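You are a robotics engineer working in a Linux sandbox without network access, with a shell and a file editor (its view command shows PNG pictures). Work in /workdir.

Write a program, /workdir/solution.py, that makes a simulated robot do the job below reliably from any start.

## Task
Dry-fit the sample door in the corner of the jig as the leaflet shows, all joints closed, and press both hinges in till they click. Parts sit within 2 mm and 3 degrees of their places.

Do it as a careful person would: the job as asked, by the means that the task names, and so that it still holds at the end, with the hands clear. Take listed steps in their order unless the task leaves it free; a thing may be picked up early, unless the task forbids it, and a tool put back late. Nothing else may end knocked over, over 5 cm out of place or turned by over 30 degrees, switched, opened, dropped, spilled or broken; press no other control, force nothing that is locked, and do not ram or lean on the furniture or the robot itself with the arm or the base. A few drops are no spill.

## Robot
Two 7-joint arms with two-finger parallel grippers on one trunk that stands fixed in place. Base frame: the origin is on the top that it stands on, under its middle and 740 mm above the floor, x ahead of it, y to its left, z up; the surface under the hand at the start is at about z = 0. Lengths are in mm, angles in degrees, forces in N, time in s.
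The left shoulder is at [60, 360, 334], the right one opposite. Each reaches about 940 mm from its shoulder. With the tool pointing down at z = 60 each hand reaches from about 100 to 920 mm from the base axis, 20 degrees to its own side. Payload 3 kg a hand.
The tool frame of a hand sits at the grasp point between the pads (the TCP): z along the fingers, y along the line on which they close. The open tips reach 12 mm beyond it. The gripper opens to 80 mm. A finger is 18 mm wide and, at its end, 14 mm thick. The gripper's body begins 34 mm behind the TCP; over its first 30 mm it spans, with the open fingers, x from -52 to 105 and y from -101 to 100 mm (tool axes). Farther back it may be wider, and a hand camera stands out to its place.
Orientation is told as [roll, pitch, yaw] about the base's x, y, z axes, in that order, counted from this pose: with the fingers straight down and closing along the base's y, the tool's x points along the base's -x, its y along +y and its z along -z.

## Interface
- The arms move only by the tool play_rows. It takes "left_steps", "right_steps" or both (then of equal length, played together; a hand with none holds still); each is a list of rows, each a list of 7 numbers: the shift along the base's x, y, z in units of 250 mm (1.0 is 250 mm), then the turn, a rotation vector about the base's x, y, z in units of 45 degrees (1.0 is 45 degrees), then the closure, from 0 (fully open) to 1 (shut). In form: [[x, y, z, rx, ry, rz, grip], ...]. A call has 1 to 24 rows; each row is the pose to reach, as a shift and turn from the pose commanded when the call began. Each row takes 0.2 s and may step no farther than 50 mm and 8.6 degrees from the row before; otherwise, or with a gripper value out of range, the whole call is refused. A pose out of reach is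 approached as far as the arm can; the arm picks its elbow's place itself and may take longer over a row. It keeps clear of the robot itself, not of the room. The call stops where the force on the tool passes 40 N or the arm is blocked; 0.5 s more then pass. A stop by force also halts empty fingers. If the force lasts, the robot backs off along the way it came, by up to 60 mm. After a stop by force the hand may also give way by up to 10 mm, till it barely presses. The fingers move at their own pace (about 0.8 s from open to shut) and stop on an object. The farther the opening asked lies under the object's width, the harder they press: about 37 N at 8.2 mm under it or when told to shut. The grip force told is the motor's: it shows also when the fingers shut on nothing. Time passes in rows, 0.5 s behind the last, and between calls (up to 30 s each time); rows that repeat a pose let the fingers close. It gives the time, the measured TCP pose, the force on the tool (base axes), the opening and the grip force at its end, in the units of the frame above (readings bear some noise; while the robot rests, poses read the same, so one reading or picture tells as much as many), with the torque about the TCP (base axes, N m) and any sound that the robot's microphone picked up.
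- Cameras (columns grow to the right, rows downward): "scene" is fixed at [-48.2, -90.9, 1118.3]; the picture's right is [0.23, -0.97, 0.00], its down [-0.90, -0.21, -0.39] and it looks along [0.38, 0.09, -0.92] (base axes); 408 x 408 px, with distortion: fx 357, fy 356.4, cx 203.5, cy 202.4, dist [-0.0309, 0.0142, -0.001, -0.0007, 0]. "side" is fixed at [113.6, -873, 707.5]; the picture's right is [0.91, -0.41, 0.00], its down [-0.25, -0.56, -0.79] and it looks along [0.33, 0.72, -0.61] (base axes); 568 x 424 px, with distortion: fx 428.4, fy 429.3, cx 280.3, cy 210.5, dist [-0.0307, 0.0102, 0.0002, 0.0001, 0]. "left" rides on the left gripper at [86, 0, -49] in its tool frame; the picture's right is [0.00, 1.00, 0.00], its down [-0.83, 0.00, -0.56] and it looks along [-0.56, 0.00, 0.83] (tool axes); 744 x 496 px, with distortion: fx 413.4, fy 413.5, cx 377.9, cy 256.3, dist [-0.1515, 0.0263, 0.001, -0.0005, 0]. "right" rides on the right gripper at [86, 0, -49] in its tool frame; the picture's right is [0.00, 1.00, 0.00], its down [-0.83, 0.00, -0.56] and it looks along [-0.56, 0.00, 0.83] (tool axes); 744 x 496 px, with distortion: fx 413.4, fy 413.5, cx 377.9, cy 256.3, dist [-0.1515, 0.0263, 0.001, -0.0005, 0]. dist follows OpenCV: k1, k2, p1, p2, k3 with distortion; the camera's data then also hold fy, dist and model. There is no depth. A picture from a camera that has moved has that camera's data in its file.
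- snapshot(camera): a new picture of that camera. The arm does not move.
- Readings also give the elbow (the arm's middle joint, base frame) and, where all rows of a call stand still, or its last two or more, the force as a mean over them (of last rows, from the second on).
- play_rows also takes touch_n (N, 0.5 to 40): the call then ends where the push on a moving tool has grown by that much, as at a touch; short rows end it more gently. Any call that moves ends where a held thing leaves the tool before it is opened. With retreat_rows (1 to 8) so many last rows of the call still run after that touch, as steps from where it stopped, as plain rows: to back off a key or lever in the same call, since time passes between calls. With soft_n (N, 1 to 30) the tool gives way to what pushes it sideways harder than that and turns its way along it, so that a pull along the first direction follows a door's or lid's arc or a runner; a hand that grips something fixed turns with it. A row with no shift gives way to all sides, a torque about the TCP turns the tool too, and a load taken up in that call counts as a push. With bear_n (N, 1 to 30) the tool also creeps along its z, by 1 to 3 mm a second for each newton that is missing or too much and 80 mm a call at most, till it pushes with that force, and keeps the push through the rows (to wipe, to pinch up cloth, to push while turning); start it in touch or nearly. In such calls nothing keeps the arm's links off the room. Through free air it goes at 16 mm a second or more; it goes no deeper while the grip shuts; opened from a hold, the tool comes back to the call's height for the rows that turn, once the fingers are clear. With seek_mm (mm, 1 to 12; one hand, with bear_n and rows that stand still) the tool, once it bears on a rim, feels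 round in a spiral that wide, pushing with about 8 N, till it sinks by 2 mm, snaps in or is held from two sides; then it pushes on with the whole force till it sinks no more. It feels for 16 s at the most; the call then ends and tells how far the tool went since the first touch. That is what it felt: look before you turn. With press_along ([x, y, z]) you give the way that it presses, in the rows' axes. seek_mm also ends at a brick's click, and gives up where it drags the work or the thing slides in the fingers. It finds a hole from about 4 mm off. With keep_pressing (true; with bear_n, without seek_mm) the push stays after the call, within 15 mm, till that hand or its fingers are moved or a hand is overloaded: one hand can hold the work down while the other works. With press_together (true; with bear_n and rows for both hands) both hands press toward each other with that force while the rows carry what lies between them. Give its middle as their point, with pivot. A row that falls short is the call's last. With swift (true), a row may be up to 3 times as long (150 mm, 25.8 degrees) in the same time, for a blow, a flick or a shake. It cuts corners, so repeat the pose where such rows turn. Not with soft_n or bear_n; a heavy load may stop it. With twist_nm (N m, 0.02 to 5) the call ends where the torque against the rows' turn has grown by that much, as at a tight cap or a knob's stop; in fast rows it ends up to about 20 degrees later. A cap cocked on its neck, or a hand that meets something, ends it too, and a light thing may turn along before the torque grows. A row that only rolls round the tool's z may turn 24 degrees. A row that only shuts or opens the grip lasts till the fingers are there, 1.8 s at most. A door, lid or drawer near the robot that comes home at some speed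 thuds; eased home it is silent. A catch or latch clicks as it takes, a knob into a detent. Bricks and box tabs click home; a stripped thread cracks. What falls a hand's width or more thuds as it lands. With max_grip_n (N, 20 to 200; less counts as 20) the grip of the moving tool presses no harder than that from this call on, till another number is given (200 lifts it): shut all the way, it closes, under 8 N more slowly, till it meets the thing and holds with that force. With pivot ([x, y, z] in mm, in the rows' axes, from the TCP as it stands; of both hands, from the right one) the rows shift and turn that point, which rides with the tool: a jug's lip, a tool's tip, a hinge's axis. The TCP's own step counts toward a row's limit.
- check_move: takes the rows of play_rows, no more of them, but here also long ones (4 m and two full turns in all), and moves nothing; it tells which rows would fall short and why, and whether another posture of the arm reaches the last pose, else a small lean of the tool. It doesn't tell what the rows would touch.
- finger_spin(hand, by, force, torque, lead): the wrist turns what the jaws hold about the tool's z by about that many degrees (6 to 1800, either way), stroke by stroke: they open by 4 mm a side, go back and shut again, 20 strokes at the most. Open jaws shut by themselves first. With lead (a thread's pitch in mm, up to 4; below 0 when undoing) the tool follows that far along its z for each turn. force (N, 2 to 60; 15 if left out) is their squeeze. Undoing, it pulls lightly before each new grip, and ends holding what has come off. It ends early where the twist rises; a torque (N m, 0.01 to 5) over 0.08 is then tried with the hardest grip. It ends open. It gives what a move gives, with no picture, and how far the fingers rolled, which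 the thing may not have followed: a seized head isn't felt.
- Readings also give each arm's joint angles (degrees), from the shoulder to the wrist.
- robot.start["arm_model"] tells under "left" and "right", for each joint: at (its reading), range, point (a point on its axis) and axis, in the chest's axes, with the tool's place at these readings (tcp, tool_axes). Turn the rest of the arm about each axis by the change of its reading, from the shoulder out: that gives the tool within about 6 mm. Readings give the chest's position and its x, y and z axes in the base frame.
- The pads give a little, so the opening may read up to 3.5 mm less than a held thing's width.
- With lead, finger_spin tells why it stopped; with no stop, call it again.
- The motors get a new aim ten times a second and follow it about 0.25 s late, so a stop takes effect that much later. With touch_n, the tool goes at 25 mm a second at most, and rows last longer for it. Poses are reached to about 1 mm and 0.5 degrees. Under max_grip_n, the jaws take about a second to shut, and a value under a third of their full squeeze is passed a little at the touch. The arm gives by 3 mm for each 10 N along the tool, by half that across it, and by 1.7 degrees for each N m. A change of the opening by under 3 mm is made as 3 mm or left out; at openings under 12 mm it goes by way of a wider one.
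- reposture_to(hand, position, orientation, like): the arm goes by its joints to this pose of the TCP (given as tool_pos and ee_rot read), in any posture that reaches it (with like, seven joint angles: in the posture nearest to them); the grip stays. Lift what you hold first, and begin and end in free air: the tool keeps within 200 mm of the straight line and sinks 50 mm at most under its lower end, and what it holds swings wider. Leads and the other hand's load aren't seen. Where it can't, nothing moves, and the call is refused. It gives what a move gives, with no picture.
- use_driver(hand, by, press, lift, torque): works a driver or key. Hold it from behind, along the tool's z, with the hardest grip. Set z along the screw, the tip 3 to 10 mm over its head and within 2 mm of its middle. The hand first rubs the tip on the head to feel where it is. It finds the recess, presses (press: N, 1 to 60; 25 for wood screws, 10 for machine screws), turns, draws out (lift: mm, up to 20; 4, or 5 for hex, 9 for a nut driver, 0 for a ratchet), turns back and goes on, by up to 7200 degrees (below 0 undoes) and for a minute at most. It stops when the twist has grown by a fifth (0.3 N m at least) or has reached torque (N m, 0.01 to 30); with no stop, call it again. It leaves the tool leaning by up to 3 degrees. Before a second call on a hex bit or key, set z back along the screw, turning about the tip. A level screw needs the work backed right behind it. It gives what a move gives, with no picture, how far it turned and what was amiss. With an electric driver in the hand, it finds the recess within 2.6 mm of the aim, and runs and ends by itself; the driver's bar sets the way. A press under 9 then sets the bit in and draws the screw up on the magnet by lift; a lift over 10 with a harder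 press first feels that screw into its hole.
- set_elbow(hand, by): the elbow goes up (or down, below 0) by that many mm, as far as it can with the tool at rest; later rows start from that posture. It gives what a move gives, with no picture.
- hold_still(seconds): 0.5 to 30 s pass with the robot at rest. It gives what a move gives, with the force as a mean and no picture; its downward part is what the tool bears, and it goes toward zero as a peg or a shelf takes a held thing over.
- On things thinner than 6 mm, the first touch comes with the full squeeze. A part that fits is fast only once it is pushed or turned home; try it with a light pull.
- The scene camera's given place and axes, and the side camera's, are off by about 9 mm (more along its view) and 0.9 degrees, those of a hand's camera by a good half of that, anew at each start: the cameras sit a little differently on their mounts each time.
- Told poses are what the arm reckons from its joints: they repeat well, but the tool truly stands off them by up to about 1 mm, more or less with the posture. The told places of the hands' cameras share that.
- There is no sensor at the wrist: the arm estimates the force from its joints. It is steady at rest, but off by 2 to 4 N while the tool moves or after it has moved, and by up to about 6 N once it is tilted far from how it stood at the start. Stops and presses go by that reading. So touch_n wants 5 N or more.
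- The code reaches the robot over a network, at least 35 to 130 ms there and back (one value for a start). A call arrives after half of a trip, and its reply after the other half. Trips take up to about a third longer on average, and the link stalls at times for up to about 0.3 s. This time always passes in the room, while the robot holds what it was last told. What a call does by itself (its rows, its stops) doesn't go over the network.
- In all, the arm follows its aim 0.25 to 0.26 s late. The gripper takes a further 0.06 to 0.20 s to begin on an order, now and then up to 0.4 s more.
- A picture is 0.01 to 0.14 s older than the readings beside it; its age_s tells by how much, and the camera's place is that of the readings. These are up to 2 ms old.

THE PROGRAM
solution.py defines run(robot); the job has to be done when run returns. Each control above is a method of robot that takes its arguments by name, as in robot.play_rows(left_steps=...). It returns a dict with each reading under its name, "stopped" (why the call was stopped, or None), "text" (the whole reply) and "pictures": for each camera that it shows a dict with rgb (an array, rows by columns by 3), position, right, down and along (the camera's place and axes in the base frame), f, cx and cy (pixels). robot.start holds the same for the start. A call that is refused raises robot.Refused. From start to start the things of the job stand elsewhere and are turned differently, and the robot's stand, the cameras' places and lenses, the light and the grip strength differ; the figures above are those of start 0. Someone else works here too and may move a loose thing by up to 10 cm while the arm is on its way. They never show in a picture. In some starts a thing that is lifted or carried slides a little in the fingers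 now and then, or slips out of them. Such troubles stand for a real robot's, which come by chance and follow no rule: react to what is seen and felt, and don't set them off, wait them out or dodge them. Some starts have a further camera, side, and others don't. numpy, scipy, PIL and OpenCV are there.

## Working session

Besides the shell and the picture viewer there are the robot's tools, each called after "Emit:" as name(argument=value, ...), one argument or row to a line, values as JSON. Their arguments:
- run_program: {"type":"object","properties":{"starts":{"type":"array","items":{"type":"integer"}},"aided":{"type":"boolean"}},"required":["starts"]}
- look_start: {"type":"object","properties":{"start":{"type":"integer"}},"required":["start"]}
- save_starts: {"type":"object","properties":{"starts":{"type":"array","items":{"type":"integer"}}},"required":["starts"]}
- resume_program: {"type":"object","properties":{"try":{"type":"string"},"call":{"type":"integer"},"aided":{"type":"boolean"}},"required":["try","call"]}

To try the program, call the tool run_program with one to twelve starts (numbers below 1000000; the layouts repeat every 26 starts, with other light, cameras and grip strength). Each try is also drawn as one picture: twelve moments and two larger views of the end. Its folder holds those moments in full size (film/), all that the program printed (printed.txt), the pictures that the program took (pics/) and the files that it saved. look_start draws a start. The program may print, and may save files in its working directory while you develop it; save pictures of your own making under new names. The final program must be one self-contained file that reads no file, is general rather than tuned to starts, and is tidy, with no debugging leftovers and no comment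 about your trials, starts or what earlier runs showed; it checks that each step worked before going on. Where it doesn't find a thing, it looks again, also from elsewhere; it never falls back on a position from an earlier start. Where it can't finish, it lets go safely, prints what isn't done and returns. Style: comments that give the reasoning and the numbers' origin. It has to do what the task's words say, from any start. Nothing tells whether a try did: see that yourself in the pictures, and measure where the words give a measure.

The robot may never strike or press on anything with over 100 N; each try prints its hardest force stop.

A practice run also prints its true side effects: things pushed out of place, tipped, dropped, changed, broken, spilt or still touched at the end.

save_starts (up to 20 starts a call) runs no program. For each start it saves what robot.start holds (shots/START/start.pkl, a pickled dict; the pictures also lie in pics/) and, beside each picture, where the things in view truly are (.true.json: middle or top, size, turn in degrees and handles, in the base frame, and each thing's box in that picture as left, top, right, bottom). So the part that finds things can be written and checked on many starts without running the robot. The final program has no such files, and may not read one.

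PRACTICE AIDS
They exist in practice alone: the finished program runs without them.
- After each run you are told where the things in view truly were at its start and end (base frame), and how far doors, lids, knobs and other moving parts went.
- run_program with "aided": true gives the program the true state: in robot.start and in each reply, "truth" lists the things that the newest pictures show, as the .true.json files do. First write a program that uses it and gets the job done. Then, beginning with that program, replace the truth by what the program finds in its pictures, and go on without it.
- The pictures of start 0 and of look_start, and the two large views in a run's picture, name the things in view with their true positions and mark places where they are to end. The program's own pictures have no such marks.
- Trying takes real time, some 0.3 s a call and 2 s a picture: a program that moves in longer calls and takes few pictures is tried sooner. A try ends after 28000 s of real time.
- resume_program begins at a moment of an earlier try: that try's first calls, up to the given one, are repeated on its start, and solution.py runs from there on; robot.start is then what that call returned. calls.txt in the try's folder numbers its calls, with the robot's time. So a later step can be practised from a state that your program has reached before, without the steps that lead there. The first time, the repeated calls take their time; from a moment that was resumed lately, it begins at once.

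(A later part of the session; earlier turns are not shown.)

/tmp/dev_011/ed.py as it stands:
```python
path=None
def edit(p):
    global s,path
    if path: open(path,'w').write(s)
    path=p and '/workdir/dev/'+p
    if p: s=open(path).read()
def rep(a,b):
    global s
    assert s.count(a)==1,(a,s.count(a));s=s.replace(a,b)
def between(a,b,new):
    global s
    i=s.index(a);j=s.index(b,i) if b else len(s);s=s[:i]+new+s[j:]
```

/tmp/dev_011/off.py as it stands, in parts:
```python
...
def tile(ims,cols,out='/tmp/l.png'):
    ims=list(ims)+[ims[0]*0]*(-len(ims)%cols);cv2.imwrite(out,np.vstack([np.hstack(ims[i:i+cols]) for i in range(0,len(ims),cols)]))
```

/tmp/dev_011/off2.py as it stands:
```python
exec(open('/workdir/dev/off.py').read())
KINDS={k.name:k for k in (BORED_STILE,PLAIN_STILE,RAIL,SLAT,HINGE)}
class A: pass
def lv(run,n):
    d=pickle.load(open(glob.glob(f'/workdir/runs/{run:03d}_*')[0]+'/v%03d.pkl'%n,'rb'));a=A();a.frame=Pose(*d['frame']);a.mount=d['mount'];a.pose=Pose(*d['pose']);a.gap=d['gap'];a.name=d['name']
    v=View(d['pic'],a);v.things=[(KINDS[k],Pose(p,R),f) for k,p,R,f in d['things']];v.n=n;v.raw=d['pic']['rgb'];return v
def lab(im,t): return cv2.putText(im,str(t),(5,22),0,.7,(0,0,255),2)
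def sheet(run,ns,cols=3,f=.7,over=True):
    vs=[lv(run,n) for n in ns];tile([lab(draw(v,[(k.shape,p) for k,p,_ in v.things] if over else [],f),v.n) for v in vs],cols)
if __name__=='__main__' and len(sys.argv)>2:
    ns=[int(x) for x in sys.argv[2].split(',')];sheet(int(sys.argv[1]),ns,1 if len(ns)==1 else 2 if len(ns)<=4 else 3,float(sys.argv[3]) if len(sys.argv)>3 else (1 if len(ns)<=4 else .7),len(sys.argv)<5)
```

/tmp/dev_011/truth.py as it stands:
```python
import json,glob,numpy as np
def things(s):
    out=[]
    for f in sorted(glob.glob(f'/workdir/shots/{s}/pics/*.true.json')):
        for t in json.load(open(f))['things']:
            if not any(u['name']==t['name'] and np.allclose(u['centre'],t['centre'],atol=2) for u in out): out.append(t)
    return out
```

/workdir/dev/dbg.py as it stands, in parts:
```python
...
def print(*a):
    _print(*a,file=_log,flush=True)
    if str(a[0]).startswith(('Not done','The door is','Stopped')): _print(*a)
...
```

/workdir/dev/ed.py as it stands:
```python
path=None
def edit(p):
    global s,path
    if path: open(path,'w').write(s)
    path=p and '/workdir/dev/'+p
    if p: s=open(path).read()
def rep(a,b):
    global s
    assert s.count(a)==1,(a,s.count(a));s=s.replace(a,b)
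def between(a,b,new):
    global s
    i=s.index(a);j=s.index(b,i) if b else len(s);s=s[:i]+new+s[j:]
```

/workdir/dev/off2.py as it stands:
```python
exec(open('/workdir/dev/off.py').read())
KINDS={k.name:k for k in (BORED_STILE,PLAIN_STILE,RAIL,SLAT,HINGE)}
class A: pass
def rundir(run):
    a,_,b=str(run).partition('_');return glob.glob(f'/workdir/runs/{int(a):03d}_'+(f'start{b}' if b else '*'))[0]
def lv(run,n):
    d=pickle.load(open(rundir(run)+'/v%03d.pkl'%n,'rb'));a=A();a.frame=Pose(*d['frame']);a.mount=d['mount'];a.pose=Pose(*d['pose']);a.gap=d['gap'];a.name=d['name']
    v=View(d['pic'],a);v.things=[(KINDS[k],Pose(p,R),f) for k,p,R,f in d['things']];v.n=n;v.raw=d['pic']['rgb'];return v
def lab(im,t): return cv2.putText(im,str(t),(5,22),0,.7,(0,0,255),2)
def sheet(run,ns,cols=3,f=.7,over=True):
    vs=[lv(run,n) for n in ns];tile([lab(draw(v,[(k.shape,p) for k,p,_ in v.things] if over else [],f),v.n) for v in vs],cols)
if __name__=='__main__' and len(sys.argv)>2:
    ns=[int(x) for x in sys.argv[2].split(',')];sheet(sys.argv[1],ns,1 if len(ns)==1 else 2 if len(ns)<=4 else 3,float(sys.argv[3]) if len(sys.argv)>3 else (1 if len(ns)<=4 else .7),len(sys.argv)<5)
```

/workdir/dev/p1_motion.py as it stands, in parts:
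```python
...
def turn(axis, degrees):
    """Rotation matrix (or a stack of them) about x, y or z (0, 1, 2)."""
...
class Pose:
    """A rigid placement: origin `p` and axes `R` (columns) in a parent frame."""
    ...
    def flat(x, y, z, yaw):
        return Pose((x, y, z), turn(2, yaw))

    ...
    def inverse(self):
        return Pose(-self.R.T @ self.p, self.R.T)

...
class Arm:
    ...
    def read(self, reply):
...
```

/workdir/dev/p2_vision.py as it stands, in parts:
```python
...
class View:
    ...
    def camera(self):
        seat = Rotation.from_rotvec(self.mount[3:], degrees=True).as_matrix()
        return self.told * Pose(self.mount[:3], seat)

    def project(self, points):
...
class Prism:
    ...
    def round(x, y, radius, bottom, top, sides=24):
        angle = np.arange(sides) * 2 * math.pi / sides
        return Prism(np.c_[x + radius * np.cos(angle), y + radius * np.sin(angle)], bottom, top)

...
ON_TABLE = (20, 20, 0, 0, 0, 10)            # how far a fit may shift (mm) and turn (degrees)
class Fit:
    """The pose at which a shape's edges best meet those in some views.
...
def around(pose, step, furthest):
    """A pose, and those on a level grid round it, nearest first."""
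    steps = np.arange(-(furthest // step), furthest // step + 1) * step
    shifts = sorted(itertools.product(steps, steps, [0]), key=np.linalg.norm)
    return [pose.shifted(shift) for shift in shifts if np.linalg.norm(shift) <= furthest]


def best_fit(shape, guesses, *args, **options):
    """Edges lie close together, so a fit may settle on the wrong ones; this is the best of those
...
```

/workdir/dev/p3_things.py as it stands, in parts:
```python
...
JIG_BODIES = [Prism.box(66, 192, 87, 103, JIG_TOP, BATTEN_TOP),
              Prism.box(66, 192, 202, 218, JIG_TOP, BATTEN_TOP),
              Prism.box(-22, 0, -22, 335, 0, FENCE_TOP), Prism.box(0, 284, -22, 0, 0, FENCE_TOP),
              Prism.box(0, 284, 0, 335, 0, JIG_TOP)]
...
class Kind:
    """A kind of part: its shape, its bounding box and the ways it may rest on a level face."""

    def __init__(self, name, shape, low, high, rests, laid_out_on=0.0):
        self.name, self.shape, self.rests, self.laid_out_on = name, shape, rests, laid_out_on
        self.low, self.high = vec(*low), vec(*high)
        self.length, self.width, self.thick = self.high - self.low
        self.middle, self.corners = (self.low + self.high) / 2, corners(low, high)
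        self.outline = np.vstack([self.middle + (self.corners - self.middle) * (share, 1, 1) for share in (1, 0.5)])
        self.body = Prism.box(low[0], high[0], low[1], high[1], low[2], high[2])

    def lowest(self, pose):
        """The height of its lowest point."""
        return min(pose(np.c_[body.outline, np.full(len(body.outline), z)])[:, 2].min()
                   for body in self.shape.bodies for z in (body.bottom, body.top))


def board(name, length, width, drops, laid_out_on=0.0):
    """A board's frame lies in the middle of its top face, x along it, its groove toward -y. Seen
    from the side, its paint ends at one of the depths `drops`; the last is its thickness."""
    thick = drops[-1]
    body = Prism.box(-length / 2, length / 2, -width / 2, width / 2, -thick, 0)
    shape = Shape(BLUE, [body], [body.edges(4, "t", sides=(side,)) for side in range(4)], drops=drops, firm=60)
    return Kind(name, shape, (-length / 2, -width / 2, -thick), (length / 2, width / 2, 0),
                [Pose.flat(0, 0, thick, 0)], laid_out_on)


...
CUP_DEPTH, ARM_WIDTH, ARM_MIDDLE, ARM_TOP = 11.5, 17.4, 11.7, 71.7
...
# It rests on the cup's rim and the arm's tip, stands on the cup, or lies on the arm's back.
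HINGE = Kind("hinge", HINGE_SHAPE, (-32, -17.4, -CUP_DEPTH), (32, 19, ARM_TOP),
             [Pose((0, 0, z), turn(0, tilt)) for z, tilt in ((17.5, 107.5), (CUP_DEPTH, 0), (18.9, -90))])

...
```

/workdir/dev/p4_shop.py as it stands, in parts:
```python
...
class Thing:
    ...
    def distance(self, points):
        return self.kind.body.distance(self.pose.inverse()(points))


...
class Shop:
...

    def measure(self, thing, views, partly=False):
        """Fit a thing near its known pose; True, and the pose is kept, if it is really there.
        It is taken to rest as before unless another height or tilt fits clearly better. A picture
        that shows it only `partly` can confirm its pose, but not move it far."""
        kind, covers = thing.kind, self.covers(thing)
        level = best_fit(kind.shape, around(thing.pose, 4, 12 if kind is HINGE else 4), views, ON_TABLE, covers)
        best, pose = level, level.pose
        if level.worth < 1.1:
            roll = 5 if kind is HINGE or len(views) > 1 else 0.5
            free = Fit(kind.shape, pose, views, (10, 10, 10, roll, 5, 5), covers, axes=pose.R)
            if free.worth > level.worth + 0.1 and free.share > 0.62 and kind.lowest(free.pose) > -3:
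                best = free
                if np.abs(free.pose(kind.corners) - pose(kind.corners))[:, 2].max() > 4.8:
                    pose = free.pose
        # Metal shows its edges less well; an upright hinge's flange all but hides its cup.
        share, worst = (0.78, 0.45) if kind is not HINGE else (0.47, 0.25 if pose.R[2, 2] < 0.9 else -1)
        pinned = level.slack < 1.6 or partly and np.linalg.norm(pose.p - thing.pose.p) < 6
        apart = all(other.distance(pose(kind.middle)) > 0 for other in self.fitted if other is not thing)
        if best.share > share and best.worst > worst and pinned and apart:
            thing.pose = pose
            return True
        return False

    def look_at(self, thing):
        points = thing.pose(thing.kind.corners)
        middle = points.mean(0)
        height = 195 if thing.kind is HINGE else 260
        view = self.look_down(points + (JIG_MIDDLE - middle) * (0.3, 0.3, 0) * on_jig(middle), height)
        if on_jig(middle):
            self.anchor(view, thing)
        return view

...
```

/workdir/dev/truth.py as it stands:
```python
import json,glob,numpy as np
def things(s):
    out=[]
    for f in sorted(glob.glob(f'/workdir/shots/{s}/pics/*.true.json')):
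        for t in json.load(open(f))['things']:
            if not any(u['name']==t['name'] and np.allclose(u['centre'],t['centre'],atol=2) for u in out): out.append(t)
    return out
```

View /tmp/l.png

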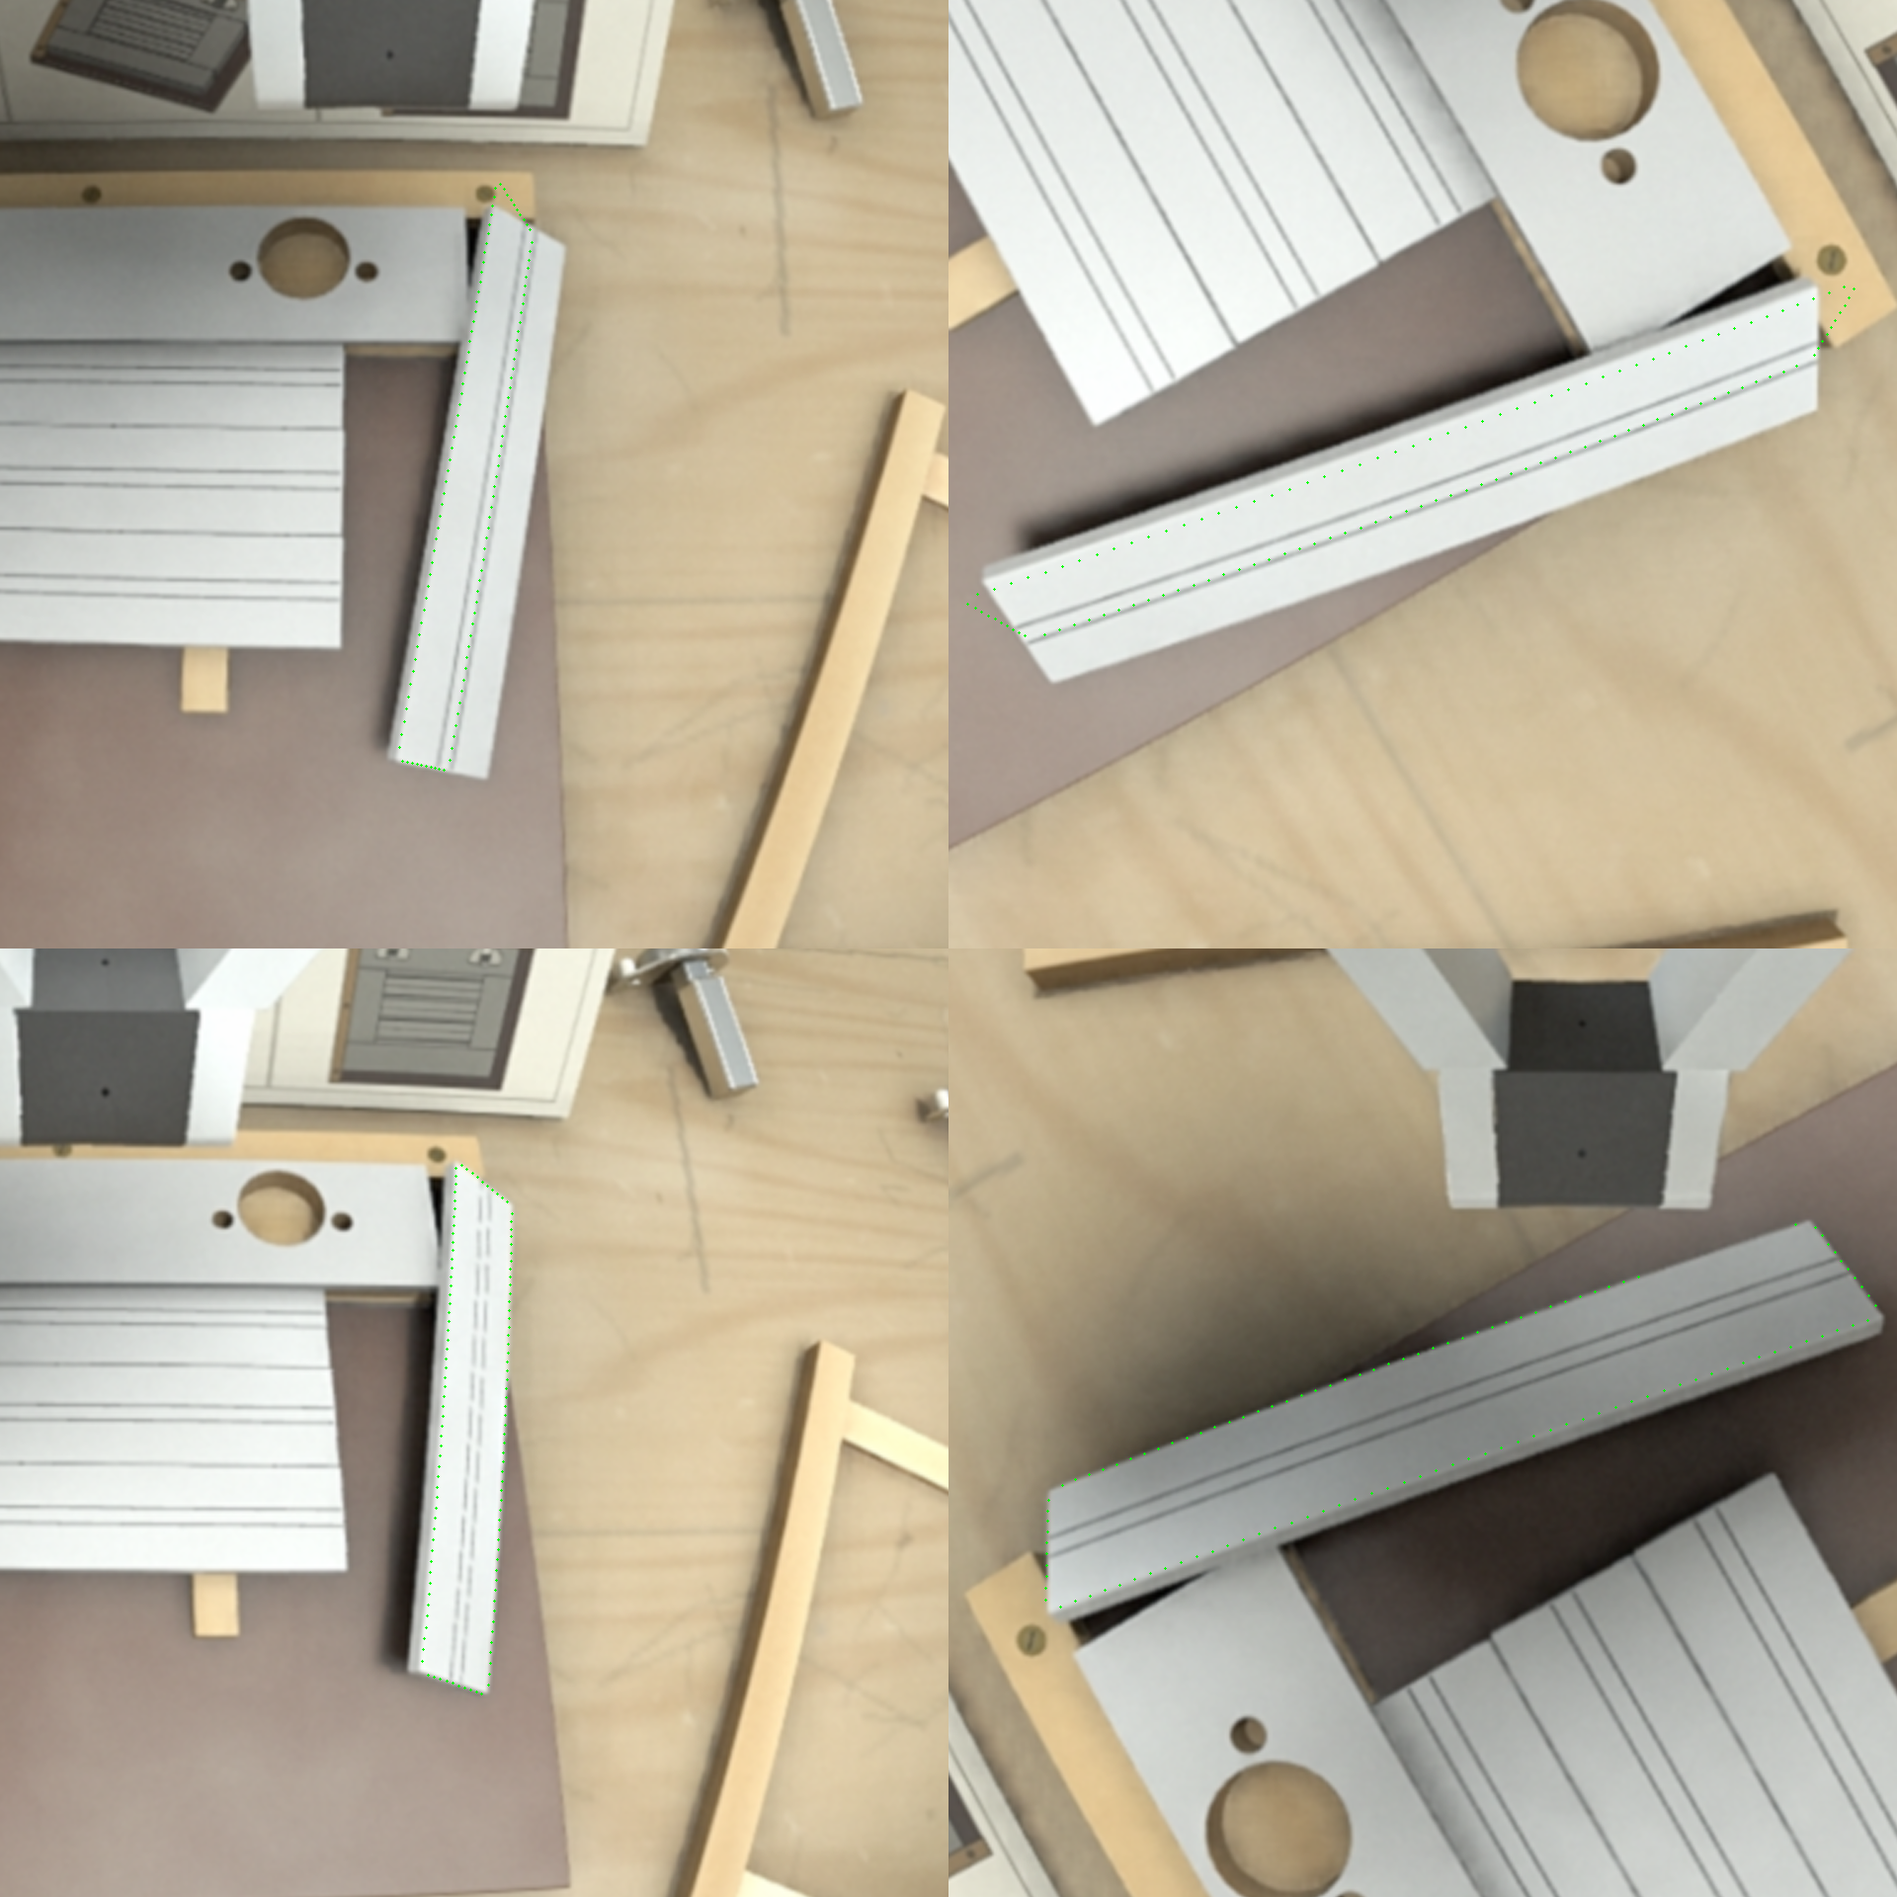

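```bash
cd /workdir; python3 - <<'E'
exec(open('/workdir/dev/ed.py').read())
edit('p3_things.py')
rep('''    """A kind of part: its shape, its bounding box and the ways it may rest on a level face."""

    def __init__(self, name, shape, low, high, rests, laid_out_on=0.0):
        self.name, self.shape, self.rests, self.laid_out_on = name, shape, rests, laid_out_on
''','''    """A kind of part: its shape, its bounding box, some points at its core that no joint reaches,
    and the ways it may rest on a level face."""

    def __init__(self, name, shape, low, high, core, rests, laid_out_on=0.0):
        self.name, self.shape, self.core, self.rests, self.laid_out_on = name, shape, core, rests, laid_out_on
''')
rep('''    return Kind(name, shape, (-length / 2, -width / 2, -thick), (length / 2, width / 2, 0),
                [Pose.flat(0, 0, thick, 0)], laid_out_on)''','''    core = [(x * (length / 2 - 16), y * (width / 2 - 13), -thick / 2) for x in np.linspace(-1, 1, 21) for y in (-1, 0, 1)]
    return Kind(name, shape, (-length / 2, -width / 2, -thick), (length / 2, width / 2, 0), core,
                [Pose.flat(0, 0, thick, 0)], laid_out_on)''')
rep('''(32, 19, ARM_TOP),
''','''(32, 19, ARM_TOP), [(0, ARM_MIDDLE, 30)],
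''')
edit('p4_shop.py')
between("    def measure(self, thing","    def look_at(self",'''    def possible(self, thing, pose):
        """Whether a pose keeps a thing out of the table, the jig and the fitted parts."""
        bodies = JIG_BODIES + [other for other in self.fitted if other is not thing]
        return thing.kind.lowest(pose) > -3 and all(body.distance(pose(thing.kind.core)).min() > -1 for body in bodies)

    def measure(self, thing, views, partly=False):
        """Fit a thing near its known pose; True, and the pose is kept, if it is really there.
        It is taken to rest as before unless another height or tilt fits clearly better. A picture
        that shows it only `partly` can confirm its pose, but not move it far."""
        kind, covers = thing.kind, self.covers(thing)
        level = best_fit(kind.shape, around(thing.pose, 4, 12 if kind is HINGE else 4), views, ON_TABLE, covers)
        best, pose = level, level.pose
        if level.worth < 1.1:
            roll = 5 if kind is HINGE or len(views) > 1 else 0.5
            free = Fit(kind.shape, pose, views, (10, 10, 10, roll, 5, 5), covers, axes=pose.R)
            if free.worth > level.worth + 0.1 and free.share > 0.62 and self.possible(thing, free.pose):
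                best = free
                if np.abs(free.pose(kind.corners) - pose(kind.corners))[:, 2].max() > 4.8:
                    pose = free.pose
        # Metal shows its edges less well; an upright hinge's flange all but hides its cup.
        share, worst = (0.78, 0.45) if kind is not HINGE else (0.47, 0.25 if pose.R[2, 2] < 0.9 else -1)
        pinned = level.slack < 1.6 or partly and np.linalg.norm(pose.p - thing.pose.p) < 6
        seen = best.share > share and best.worst > worst and pinned and self.possible(thing, pose)
        if not seen and not partly and kind is not HINGE and level.share > 0.3:
            # A dropped board may lean on something. That is believed only if nearly every edge agrees.
            guesses = [level.pose * Pose((x, 0, 0), turn(0, roll)) for roll in (0, 25, -25) for x in (-4, 4)]
            leaning = best_fit(kind.shape, guesses, views, (10, 10, 10, 10, 5, 5), covers, axes=level.pose.R)
            pose = leaning.pose
            seen = leaning.worth > 1.1 and leaning.slack < 2.5 and self.possible(thing, pose)
        if seen:
            thing.pose = pose
        return seen

''')
edit(None)
E
grep -n -B8 -A12 "50 N" runs/032_start145/log.txt | cut -c1-230 | head -50; grep -n -B8 -A3 "> drag" runs/032_start142/log.txt | cut -c1-200 | head -40
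```

```text
53- > push 0 [0. 0.]
54-t507 slat 4 offset [-1.08, 1.34, 0.0] yaw 0.18  t0.0
55-t509 REVIEW (-0.6 0.1 0.0) (-0.4 -0.1 -0.1) (-0.0 0.8 0.2) (-0.0 -0.4 -0.1) (0.0 1.2 -0.1) (-1.0 1.6 0.1)
56- groove rail [ 286.6 -299.8   19. ] y-175.4 t0.0 True
57-t520 second rail offset [158.09, -576.31, -12.0] yaw -175.39  t0.0
58- > lay
59-  OTHER POSTURE l [-7, -1, -10, 161, -26, 35, -9] [-24, -1, 8, 161, -26, 35, -10]
60-  glide cost 39.4
61:  TROUBLE the left arm was stopped: stopped (left hand): the force on the tool passed its limit at 50 N (the readings are from after the stop); the commanded pose is now the measured one
62-  move l t545 aim [ 209.5 -203.3   65.1] d [-3.8 -1.7  0. ] F [-3.8 -8.2 -1. ] gap 64.5 J [25, 18, -48, 158, -148, -21, -43] stopped in row 17 (left hand): the force on the tool changed by as much as  
63-  best measure [57] [ 219.  -220.9   59.3] y-160.2 t1.9 moved [ -1.3 -18.6   0. ] s0.14 w0.00 k0.84
64-  fit measure [57] [ 225.3 -225.    54.4] y-160.3 t2.6 moved [ 6.2 -4.1 -4.9] s0.48 w0.06 k2.15 
65- > search
66-  best measure [59] [ 239.1 -238.8   19. ] y20.7 t0.0 moved [-1. -5.  0.] s0.52 w0.00 k0.39
67-  best measure [60] [ 289.3 -228.    33.4] y-156.1 t23.5 moved [50.9  8.7  0. ] s0.75 w1.00 k63.25
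68-  fit measure [60] [ 289.6 -228.6   33.9] y-156.0 t23.5 moved [ 0.3 -0.6  0.5] s0.75 w1.00 k63.25 
69-  side not seen 1
70-  best measure [61] [ 238.2 -234.3   33.4] y-159.8 t23.5 moved [-0.2  2.4  0. ] s0.57 w0.03 k0.64
71- groove rail [ 238.4 -236.8   33.4] y20.3 t23.5 False
72-t576 second rail offset [109.89, -513.27, 2.4] yaw 20.31 t23.5
73-t581 REVIEW (0.1 -0.1 0.1) (-0.0 -0.2 0.0) (-0.0 0.2 0.1) (-0.0 -1.0 -0.1) (-0.0 0.7 0.1) (-0.5 1.3 -0.0)
34-  OTHER POSTURE l [64, -1, -17, 135, 13, 58, 39] [40, -1, 7, 134, 14, 58, 39]
35-t254 REVIEW (0.7 0.2 0.4)
36-  TROUBLE no arm reaches there
37-  side not seen -1
38- groove rail [-201.8 -152.1   19. ] y-106.7 t0.0 False
39-t262 first rail offset [-330.35, -180.55, -12.0] yaw 73.34  t0.0
40- > lay
41-  TROUBLE no arm reaches there
42: > drag
43-  move l t275 aim [-193.7 -124.7   31.2] d [-0.4 -0.1  0. ] F [ 1.6 -0.  -0.1] gap 0.0 J [6, 42, 1, 105, -2, 33, -9] stopped in row 12 (left hand): the force on the tool changed by as much as  
44-  dragged to [-117.5 -201.6   19. ] y-106.7 t0.0 l t279 aim [-107.  -174.7   61.2] d [ 0.8 -0.2 -0.2] F [ 1.3  0.4 -1.9] gap 0.0 J [1, 27, 1, 127, -1, 26, -13]  
45-  TROUBLE the rail had to be dragged out first
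--
134-t789 slat 2 offset [23.69, -1.81, 0.0] yaw 1.10  t0.0
135- > push 0 [0. 0.]
136- > search
137-  OTHER POSTURE r [-12, 2, 39, 113, 12, 94, 23] [8, 1, 19, 114, 12, 94, 22]
138-  best measure [93] [106.2 155.   18. ] y90.3 t0.0 moved [-7.   3.8  0. ] s1.00 w1.00 k0.70
139-t812 slat 2 offset [-2.55, 2.63, -6.6] yaw 0.35  t0.0
140- > lay
141-  TROUBLE no arm reaches there
142: > drag
143-  move r t818 aim [106.2 155.   36.5] d [-0.2 -0.   0. ] F [ 0.8  1.4 -1. ] gap 0.0 J [45, 26, 2, 136, -3, 18, 47] stopped in row 6 (right hand): the force on the tool changed by as much as  
144-  move r t820 aim [106.6 154.   36.4] d [0. 0. 0.] F [ 0.7  0.6 -0.6] gap 0.0 J [45, 26, 2, 136, -3, 18, 48] stopped in row 2 (right hand): the force on the tool passed its limit at 40 
145-   TEXT stopped in row 2 (right hand): the force on the tool passed its limit at 40 N (the readings are from after the stop); the commanded pose is now the measured one | right joints allow a turn
--
496-  fit measure [259, 262] [127.  277.2  41.7] y-0.5 t2.1 moved [ 2.3  2.6 -8.3] s0.49 w0.00 k4.45 
497-  best measure [265] [ 28.1 154.1  50. ] y90.1 t0.0 moved [ 0.3 -1.2  0. ] s0.47 w0.06 k1.21
498-  fit measure [265] [ 28.1 154.1  50. ] y90.1 t0.0 moved [0. 0. 0.] s0.47 w0.06 k10.12 
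499-  best measure [263, 265] [ 27.8 154.6  50. ] y89.9 t0.0 moved [ 0.1 -0.7  0. ] s0.46 w0.29 k1.04
500- > take_out
501- > take_out
502- > take_out
503-  TROUBLE no arm reaches there
504: > drag
505-  move l t2168 aim [189.  152.4  36.7] d [-0.4 -0.3  0. ] F [-0.1  1.  -1.4] gap 0.0 J [46, 20, 6, 148, -11, 12, -117] stopped in row 11 (left hand): the force on the tool changed by as much as  
506-  move l t2170 aim [206.8 153.4  36.4] d [0. 0. 0.] F [ 0.1  0.3 -1.6] gap 0.0 J [49, 20, 6, 150, -12, 11, -114] stopped in row 2 (left hand): the force on the tool passed its limit at 40  
507-   TEXT stopped in row 2 (left hand): the force on the tool passed its limit at 40 N (the readings are from after the stop); the commanded pose is now the measured one | left joints allow a turn a
```

```bash
cd /workdir; awk '{print}' runs/032_start145/calls.txt | awk -F'[ ,]+' '1' | grep -n "" | sed -n '1,3p' | cut -c1-200; grep -E " 5(2[5-9]|3[0-9]|4[0-6])\.[0-9]" runs/032_start145/calls.txt | cut -c1-260 | tail -22; ls runs/032_start145/film; python3 dev/off2.py 32_145 54,55,56,57 1
```

```text
1:1 1.3 s play_rows
2:2 2.4 s play_rows
3:3 5.3 s reposture_to
350 525.6 s reposture_to
351 527.5 s reposture_to
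352 529.3 s reposture_to
353 530.6 s play_rows
354 530.6 s snapshot
355 532.0 s play_rows
356 533.5 s play_rows
357 535.2 s play_rows
358 537.1 s play_rows
359 538.7 s reposture_to
360 540.1 s reposture_to
361 541.1 s play_rows
362 545.1 s play_rows
00_0s.png
01_32s.png
02_79s.png
03_121s.png
04_170s.png
05_238s.png
06_378s.png
07_524s.png
08_649s.png
09_765s.png
10_944s.png
11_1105s.png
```

View /tmp/l.png

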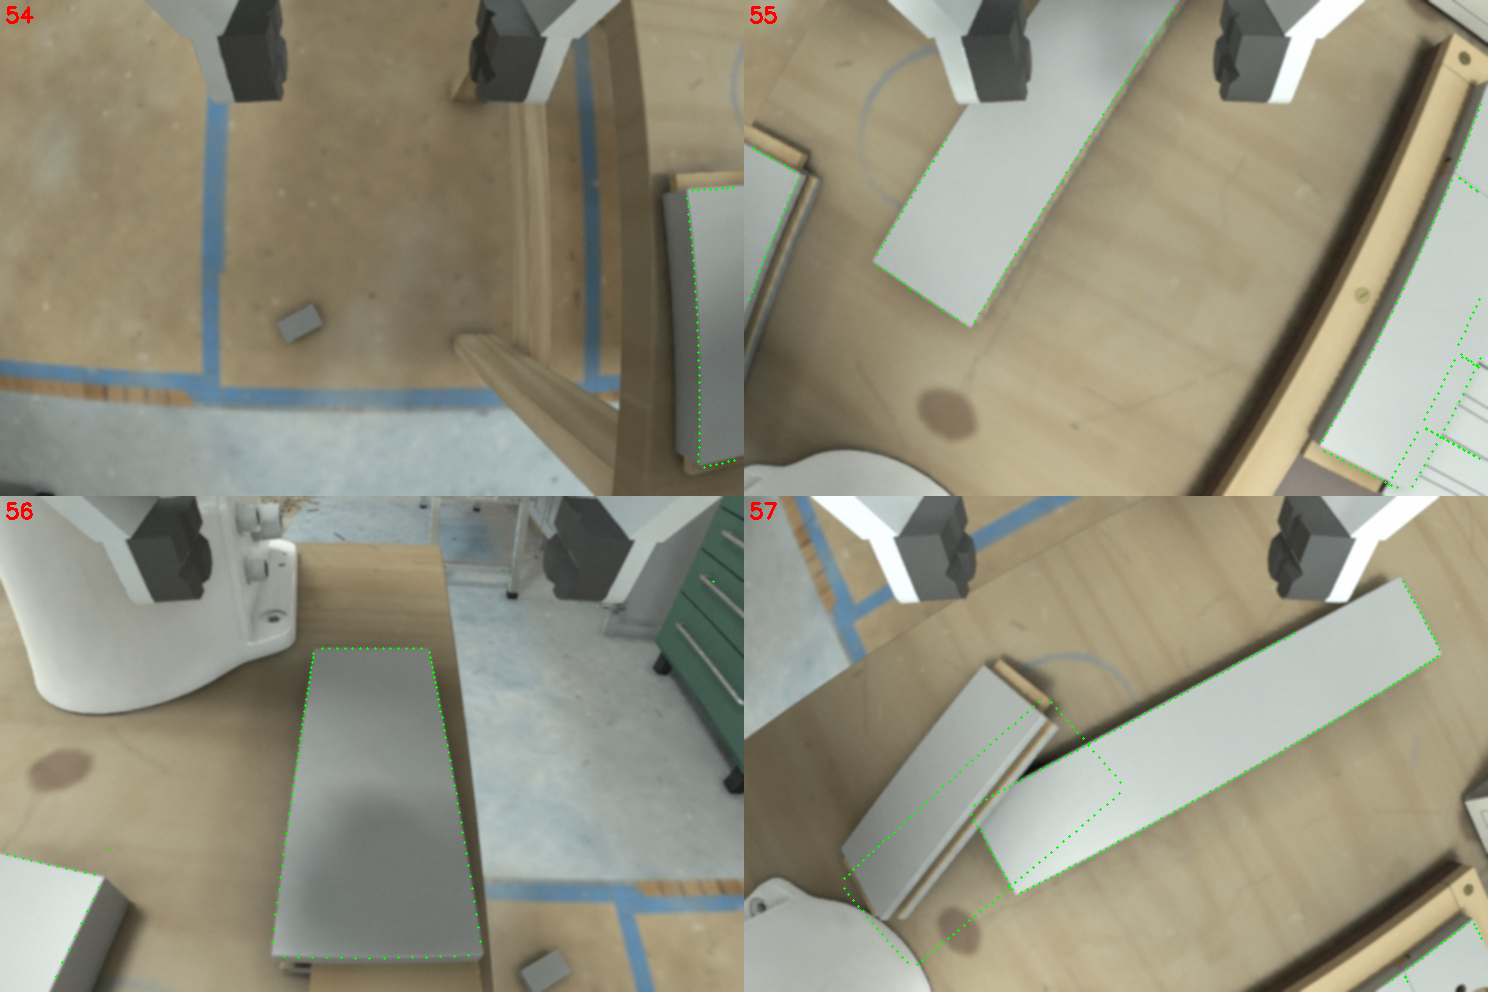

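```bash
cd /workdir; cat > /tmp/h3.py <<'E'
import sys
sys.argv=sys.argv[:1]
exec(open('/workdir/dev/off2.py').read())
ims=[]
for n in (55,56,57,58):
    v=lv('32_145',n);im=np.ascontiguousarray(v.raw[...,::-1]).copy();inv=v.arm.frame.inverse()
    print(n,v.arm.frame.p,v.camera.p.round(), v.arm.frame(v.camera.p).round())
    for z,r,col in ((0,75,(0,0,255)),(0,100,(0,255,255)),(60,75,(0,255,0)),(120,60,(255,0,0))):
        a=np.radians(np.arange(0,360,4));pts=inv(np.c_[60+r*np.cos(a),360+r*np.sin(a),z+0*a])
        ok=((pts-v.camera.p)@v.camera.R)[:,2]>20
        for x,y in v.project(pts[ok]): cv2.circle(im,(int(x),int(y)),1,col,-1)
    ims.append(im[::-1,::-1].copy())
tile(ims,2)
E
python3 /tmp/h3.py
```

```text
55 [450.38 209.46   0.  ] [ 172. -123.  204.] [278. 332. 204.]
56 [450.38 209.46   0.  ] [ 185. -306.  136.] [265. 514. 136.]
57 [450.38 209.46   0.  ] [ 144. -206.  253.] [306. 415. 253.]
58 [450.38 209.46   0.  ] [219. -74. 429.] [231. 283. 429.]
```

View /tmp/l.png

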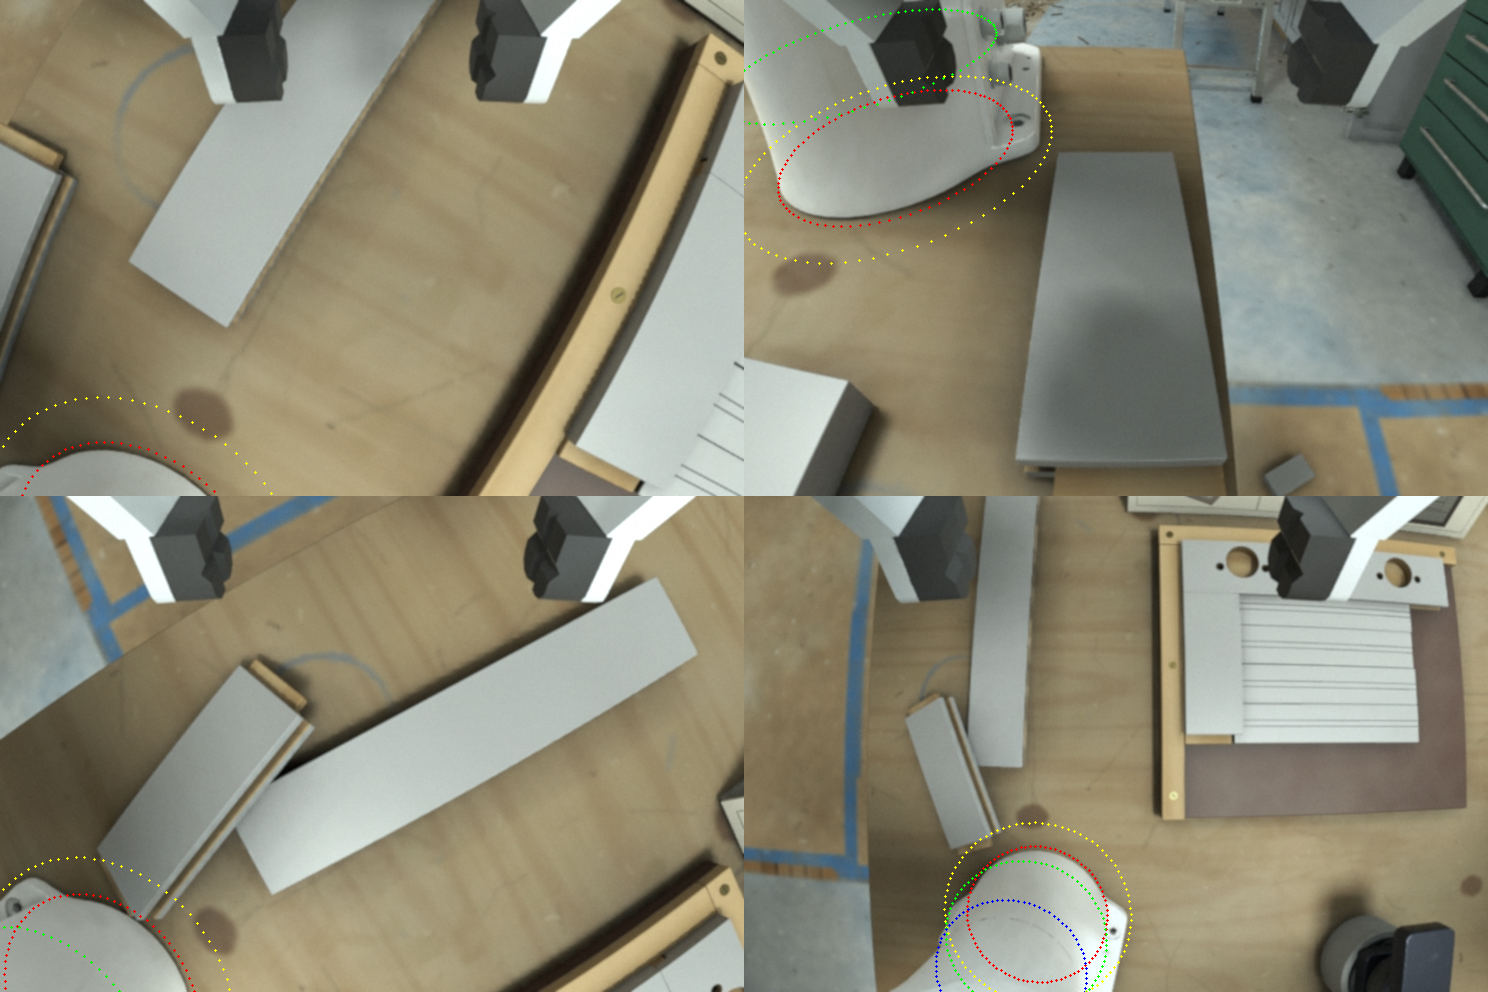

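```bash
cd /workdir; cat dev/dry.py; cat dev/mkres.py; cat /tmp/m4.py
```

```text
exec(open('/workdir/dev/drylib.py').read())
ATTEMPTS=7
r=R();j=Joiner(r);r.arms={a.name:a for a in j.arms};t=time.time()
try: j.build();j.stand_back();e='OK'
except Trouble as x: e='FAIL %s'%x
print(S,jig.p[:2],e,'t%.0f cpu%.0f'%(r.t,time.time()-t),' '.join(log))
import sys,pickle,glob,numpy as np
a,_,b=sys.argv[1].partition('_');n=int(sys.argv[2])
d0=glob.glob(f'/workdir/runs/{int(a):03d}_'+(f'start{b}' if b else '*'))[0]
arms={}
for f in sorted(glob.glob(d0+'/v*.pkl')):
    if int(f[-7:-4])>n: break
    d=pickle.load(open(f,'rb'));arms[d['name']]=(d['frame'][0].tolist(),d['frame'][1].tolist(),d['mount'].tolist())
am=pickle.load(open(glob.glob('/workdir/shots/0/start.pkl')[0],'rb'))['arm_model']
am={k:{'range':np.array(am[k]['range']).tolist()} for k in ('left','right')}
print('STATE=',dict(arms=arms,busy=d['name'],am=am,things=[(k,p.tolist(),R.tolist(),f) for k,p,R,f in d['things']]))
print('''
def restore(robot):
    robot.start=dict(robot.start);robot.start.setdefault('arm_model',STATE['am'])
    if 'left_ee_rot' not in robot.start: robot.start.update(robot.hold_still(seconds=0.5))
    j=Joiner(robot);K={k.name:k for k in NEEDED}
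    for a in list(j.arms):
        if a.name in STATE['arms']:
            p,R,m=STATE['arms'][a.name];a.shift_frame(Pose(p,R));a.mount[:]=m
            if a.name==STATE['busy']: j.busy=a
            if a.reply[a.name+'_gripper_force']>10: a.closure=1.0
    for k,p,R,f in STATE['things']:
        t=Thing(K[k],Pose(p,R));t.groove_known|=f;(j.fitted if f else j.loose).append(t)
    j.mark_room(j.arms[0].frame,Pose.flat(-44,157,0,90),240);j.mark_hinges()
    return j
''')
class Done(Exception): pass
def run(robot):
    j=restore(robot);j.get_ready=lambda:None
    k=STEPS[len(j.boards)].kind if len(j.boards)<8 else HINGE
    j.target=min((t for t in j.loose if t.kind is k),key=lambda t:np.linalg.norm(t.pose.p[:2]-NEAR_TO))
    old=j.fit_next;n=len(j.fitted)
    def fn():
        if len(j.fitted)>=n+MORE: raise Done
        old()
    j.fit_next=fn
    global PATIENCE;PATIENCE=5
    try: j.build()
    except (Done,Trouble): pass
```

```bash
cd /workdir; cat dev/drylib.py
```

```text
exec(open('/workdir/dev/off2.py').read());exec(open('/workdir/dev/truth.py').read())
S=int(sys.argv[1]);V=len(sys.argv)>2
st=pickle.load(open(f'/workdir/shots/{S}/start.pkl','rb'))
T0=things(S);leaf=[t for t in T0 if t['name']=='leaflet'][0]
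(sc,jig),=Plan([View(st['pictures']['scene'])],(-50,-1000),(900,1000),4.).search(JIG,Pose.flat(0,0,0,0),180+np.arange(-30,31,3),1)
if sc<.25: jig=Pose.flat(leaf['centre'][0]-142,leaf['centre'][1]+159,0,180)
jig=Pose.flat(round(jig.p[0]/50)*50,round((jig.p[1]-10)/50)*50+10,0,180)
jig=Pose.flat(jig.p[0],{5:160,8:260,18:160,25:260}.get(S,jig.p[1]),0,180)
if S==18: jig.p[0]=500
class R:
    class Refused(Exception): pass
    def __init__(s): s.start=st;s.o={k:v for k,v in st.items() if k!='pictures'};s.o.update(stopped=None,text='');s.t=0;s.width=0
    def put(s,a,pose,q):
        r,p,y=Rotation.from_matrix(pose.R@TOOL_DOWN).as_euler('xyz',degrees=True)
        s.o=dict(s.o);s.o.update({a.name+'_tool_pos':pose.p,a.name+'_ee_rot':[r,p,y],a.name+'_joint angles':q,'text':''});return s.o
    def reposture_to(s,hand,position,orientation,like):
        a=s.arms[hand];s.t+=1.7;return s.put(a,a.tool_at(np.array(like)),like)
    def play_rows(s,**k):
        n=[x for x in k if x.endswith('_steps')][0];a=s.arms[n[:-6]];rows=k[n];s.t+=.7+.2*len(rows)
        r=np.array(rows[-1]);base=a.frame*a.aim;goal=Pose(base.p+r[:3]*250,Rotation.from_rotvec(r[3:6]*45,degrees=True).as_matrix()@base.R)
        q=a.postures(a.frame.inverse()*goal);q=q[((q>a.low)&(q<a.high)).all(1)]
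        if not len(q): print('   !! no posture for row',a.name,goal.p,sys._getframe(3).f_code.co_name);q=a.joints[None]
        q=q[np.abs(q-a.joints).max(1).argmin()]
        if np.abs(q-a.joints).max()>60 and abs(q[1])>5: print('   !! jump',a.name,goal.p,[sys._getframe(k).f_code.co_name for k in (3,4,5)],a.joints.round(),q.round())
        o=s.put(a,goal,q);o[a.name+'_finger_gap']=max(80*(1-r[6]),s.width)
        if sys._getframe(3).f_code.co_name=='press_in': a.clicked=True
        return o
class FF:
    share=worst=1;worth=1.25;slack=.3;hits=shown=np.ones(30);shares=np.ones(1)
    def __init__(s,shape,pose,*a,**k): s.pose=pose
class VV:
    def __init__(s,a): s.arm=a;s.told=a.pose
    def warmth(s,p): return np.zeros(len(p))
Fit=FF;Shop.snap=lambda self,a:VV(a);Shop.find_jig=lambda self:jig;Shop.jig_in=lambda *a:Pose.flat(0,0,0,0)
def fl(self):
    self.look(corners((-50,-110,0),(-170,420,240))[[0,2,5,7]],[vec(x,155,380) for x in (130,60,200)])
    c=Pose.flat(*leaf['centre'][:2],0,leaf['yaw']);self.mark_room(jig,jig.inverse()*c*Pose.flat(0,-96.5,0,0),213)
Shop.find_leaflet=fl
def sv(self,height=380):
    n=0
    for x,y in SURVEY:
        try: self.look_down(patch(vec(x,y,0),120,220),height);n+=1
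        except Trouble: print('   !! no survey view',x,y)
    K={'bored stile':BORED_STILE,'plain stile':PLAIN_STILE,'door rail':RAIL,'beaded slat':SLAT,'cup hinge':HINGE};self.loose=[]
    for t in T0:
        k=K.get(t['name'])
        if k is HINGE:
            rest=HINGE.rests[0 if t['tilt']>100 else 1 if t['tilt']<20 else 2];p=Pose.flat(0,0,0,t['yaw'])*rest;p=p.shifted((t['centre']-p((0,.8,30)))*(1,1,0))
        elif k: p=Pose.flat(*t['centre'][:2],t['foot_top_z'][1],t['yaw'])
        if k: self.loose.append(Thing(k,jig.inverse()*p))
Shop.survey=sv
Shop.shows_groove=lambda self,t,side:side==-1
co=Joiner.close_on
def co2(self,arm,thing,tool,width,opening): self.robot.width=width-.5;co(self,arm,thing,tool,width,opening)
Joiner.close_on=co2
lg=Joiner.let_go
def lg2(self,*a): lg(self,*a);self.robot.width=0
Joiner.let_go=lg2
ch=Shop.choose;log=[]
def ch2(self,options,arms=None,further=None):
    who=sys._getframe(1).f_code.co_name
    if who=='take': who=sys._getframe(2).f_code.co_name
    try: arm,o=ch(self,options,arms,further)
    except Trouble: log.append(who+':NONE');raise
    c=o[0]+sum(arm.cost(p) for p in o[1])
    if who not in('look','calibrate') or c>9: log.append('%s:%s%.0f'%(who[:3],arm.name[0],c))
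    return arm,o
Shop.choose=ch2
_g=Arm.glide
def g2(self,*a):
    r=_g(self,*a)
    if sys._getframe(1).f_code.co_name=='carry': log.append('g%.0f'%r[0])
    return r
Arm.glide=g2
_ca=Joiner.carry
def ca2(self,arm,thing,grip,put):
    qs=[];rp=Arm.reposture
    def rp2(s,q): qs.append(s.joints+(q-s.joints)*np.linspace(0,1,8)[:,None]);rp(s,q)
    Arm.reposture=rp2
    try: _ca(self,arm,thing,grip,put)
    finally: Arm.reposture=rp
    ps=[arm.frame.inverse()*arm.tool_at(q)*grip.inverse() for q in np.vstack(qs)]
    h=max(p.p[2] for p in ps);tilt=max(math.degrees(math.acos(min(1,p.R[2,2]))) for p in ps) if thing.kind is not HINGE else 0
    out=max(np.abs(p.p[:2]-np.clip(p.p[:2],*WELL_INSIDE)).sum() for p in ps)
    if h>150 or tilt>20 or out>50: log[-1]+='(h%.0f t%.0f o%.0f)'%(h,tilt,out)
Joiner.carry=ca2
_T=Trouble.__init__
def _tr(self,*a):
    _T(self,*a)
    if 'no arm' not in a[0]: log.append('<%s>'%a[0])
Trouble.__init__=_tr
```

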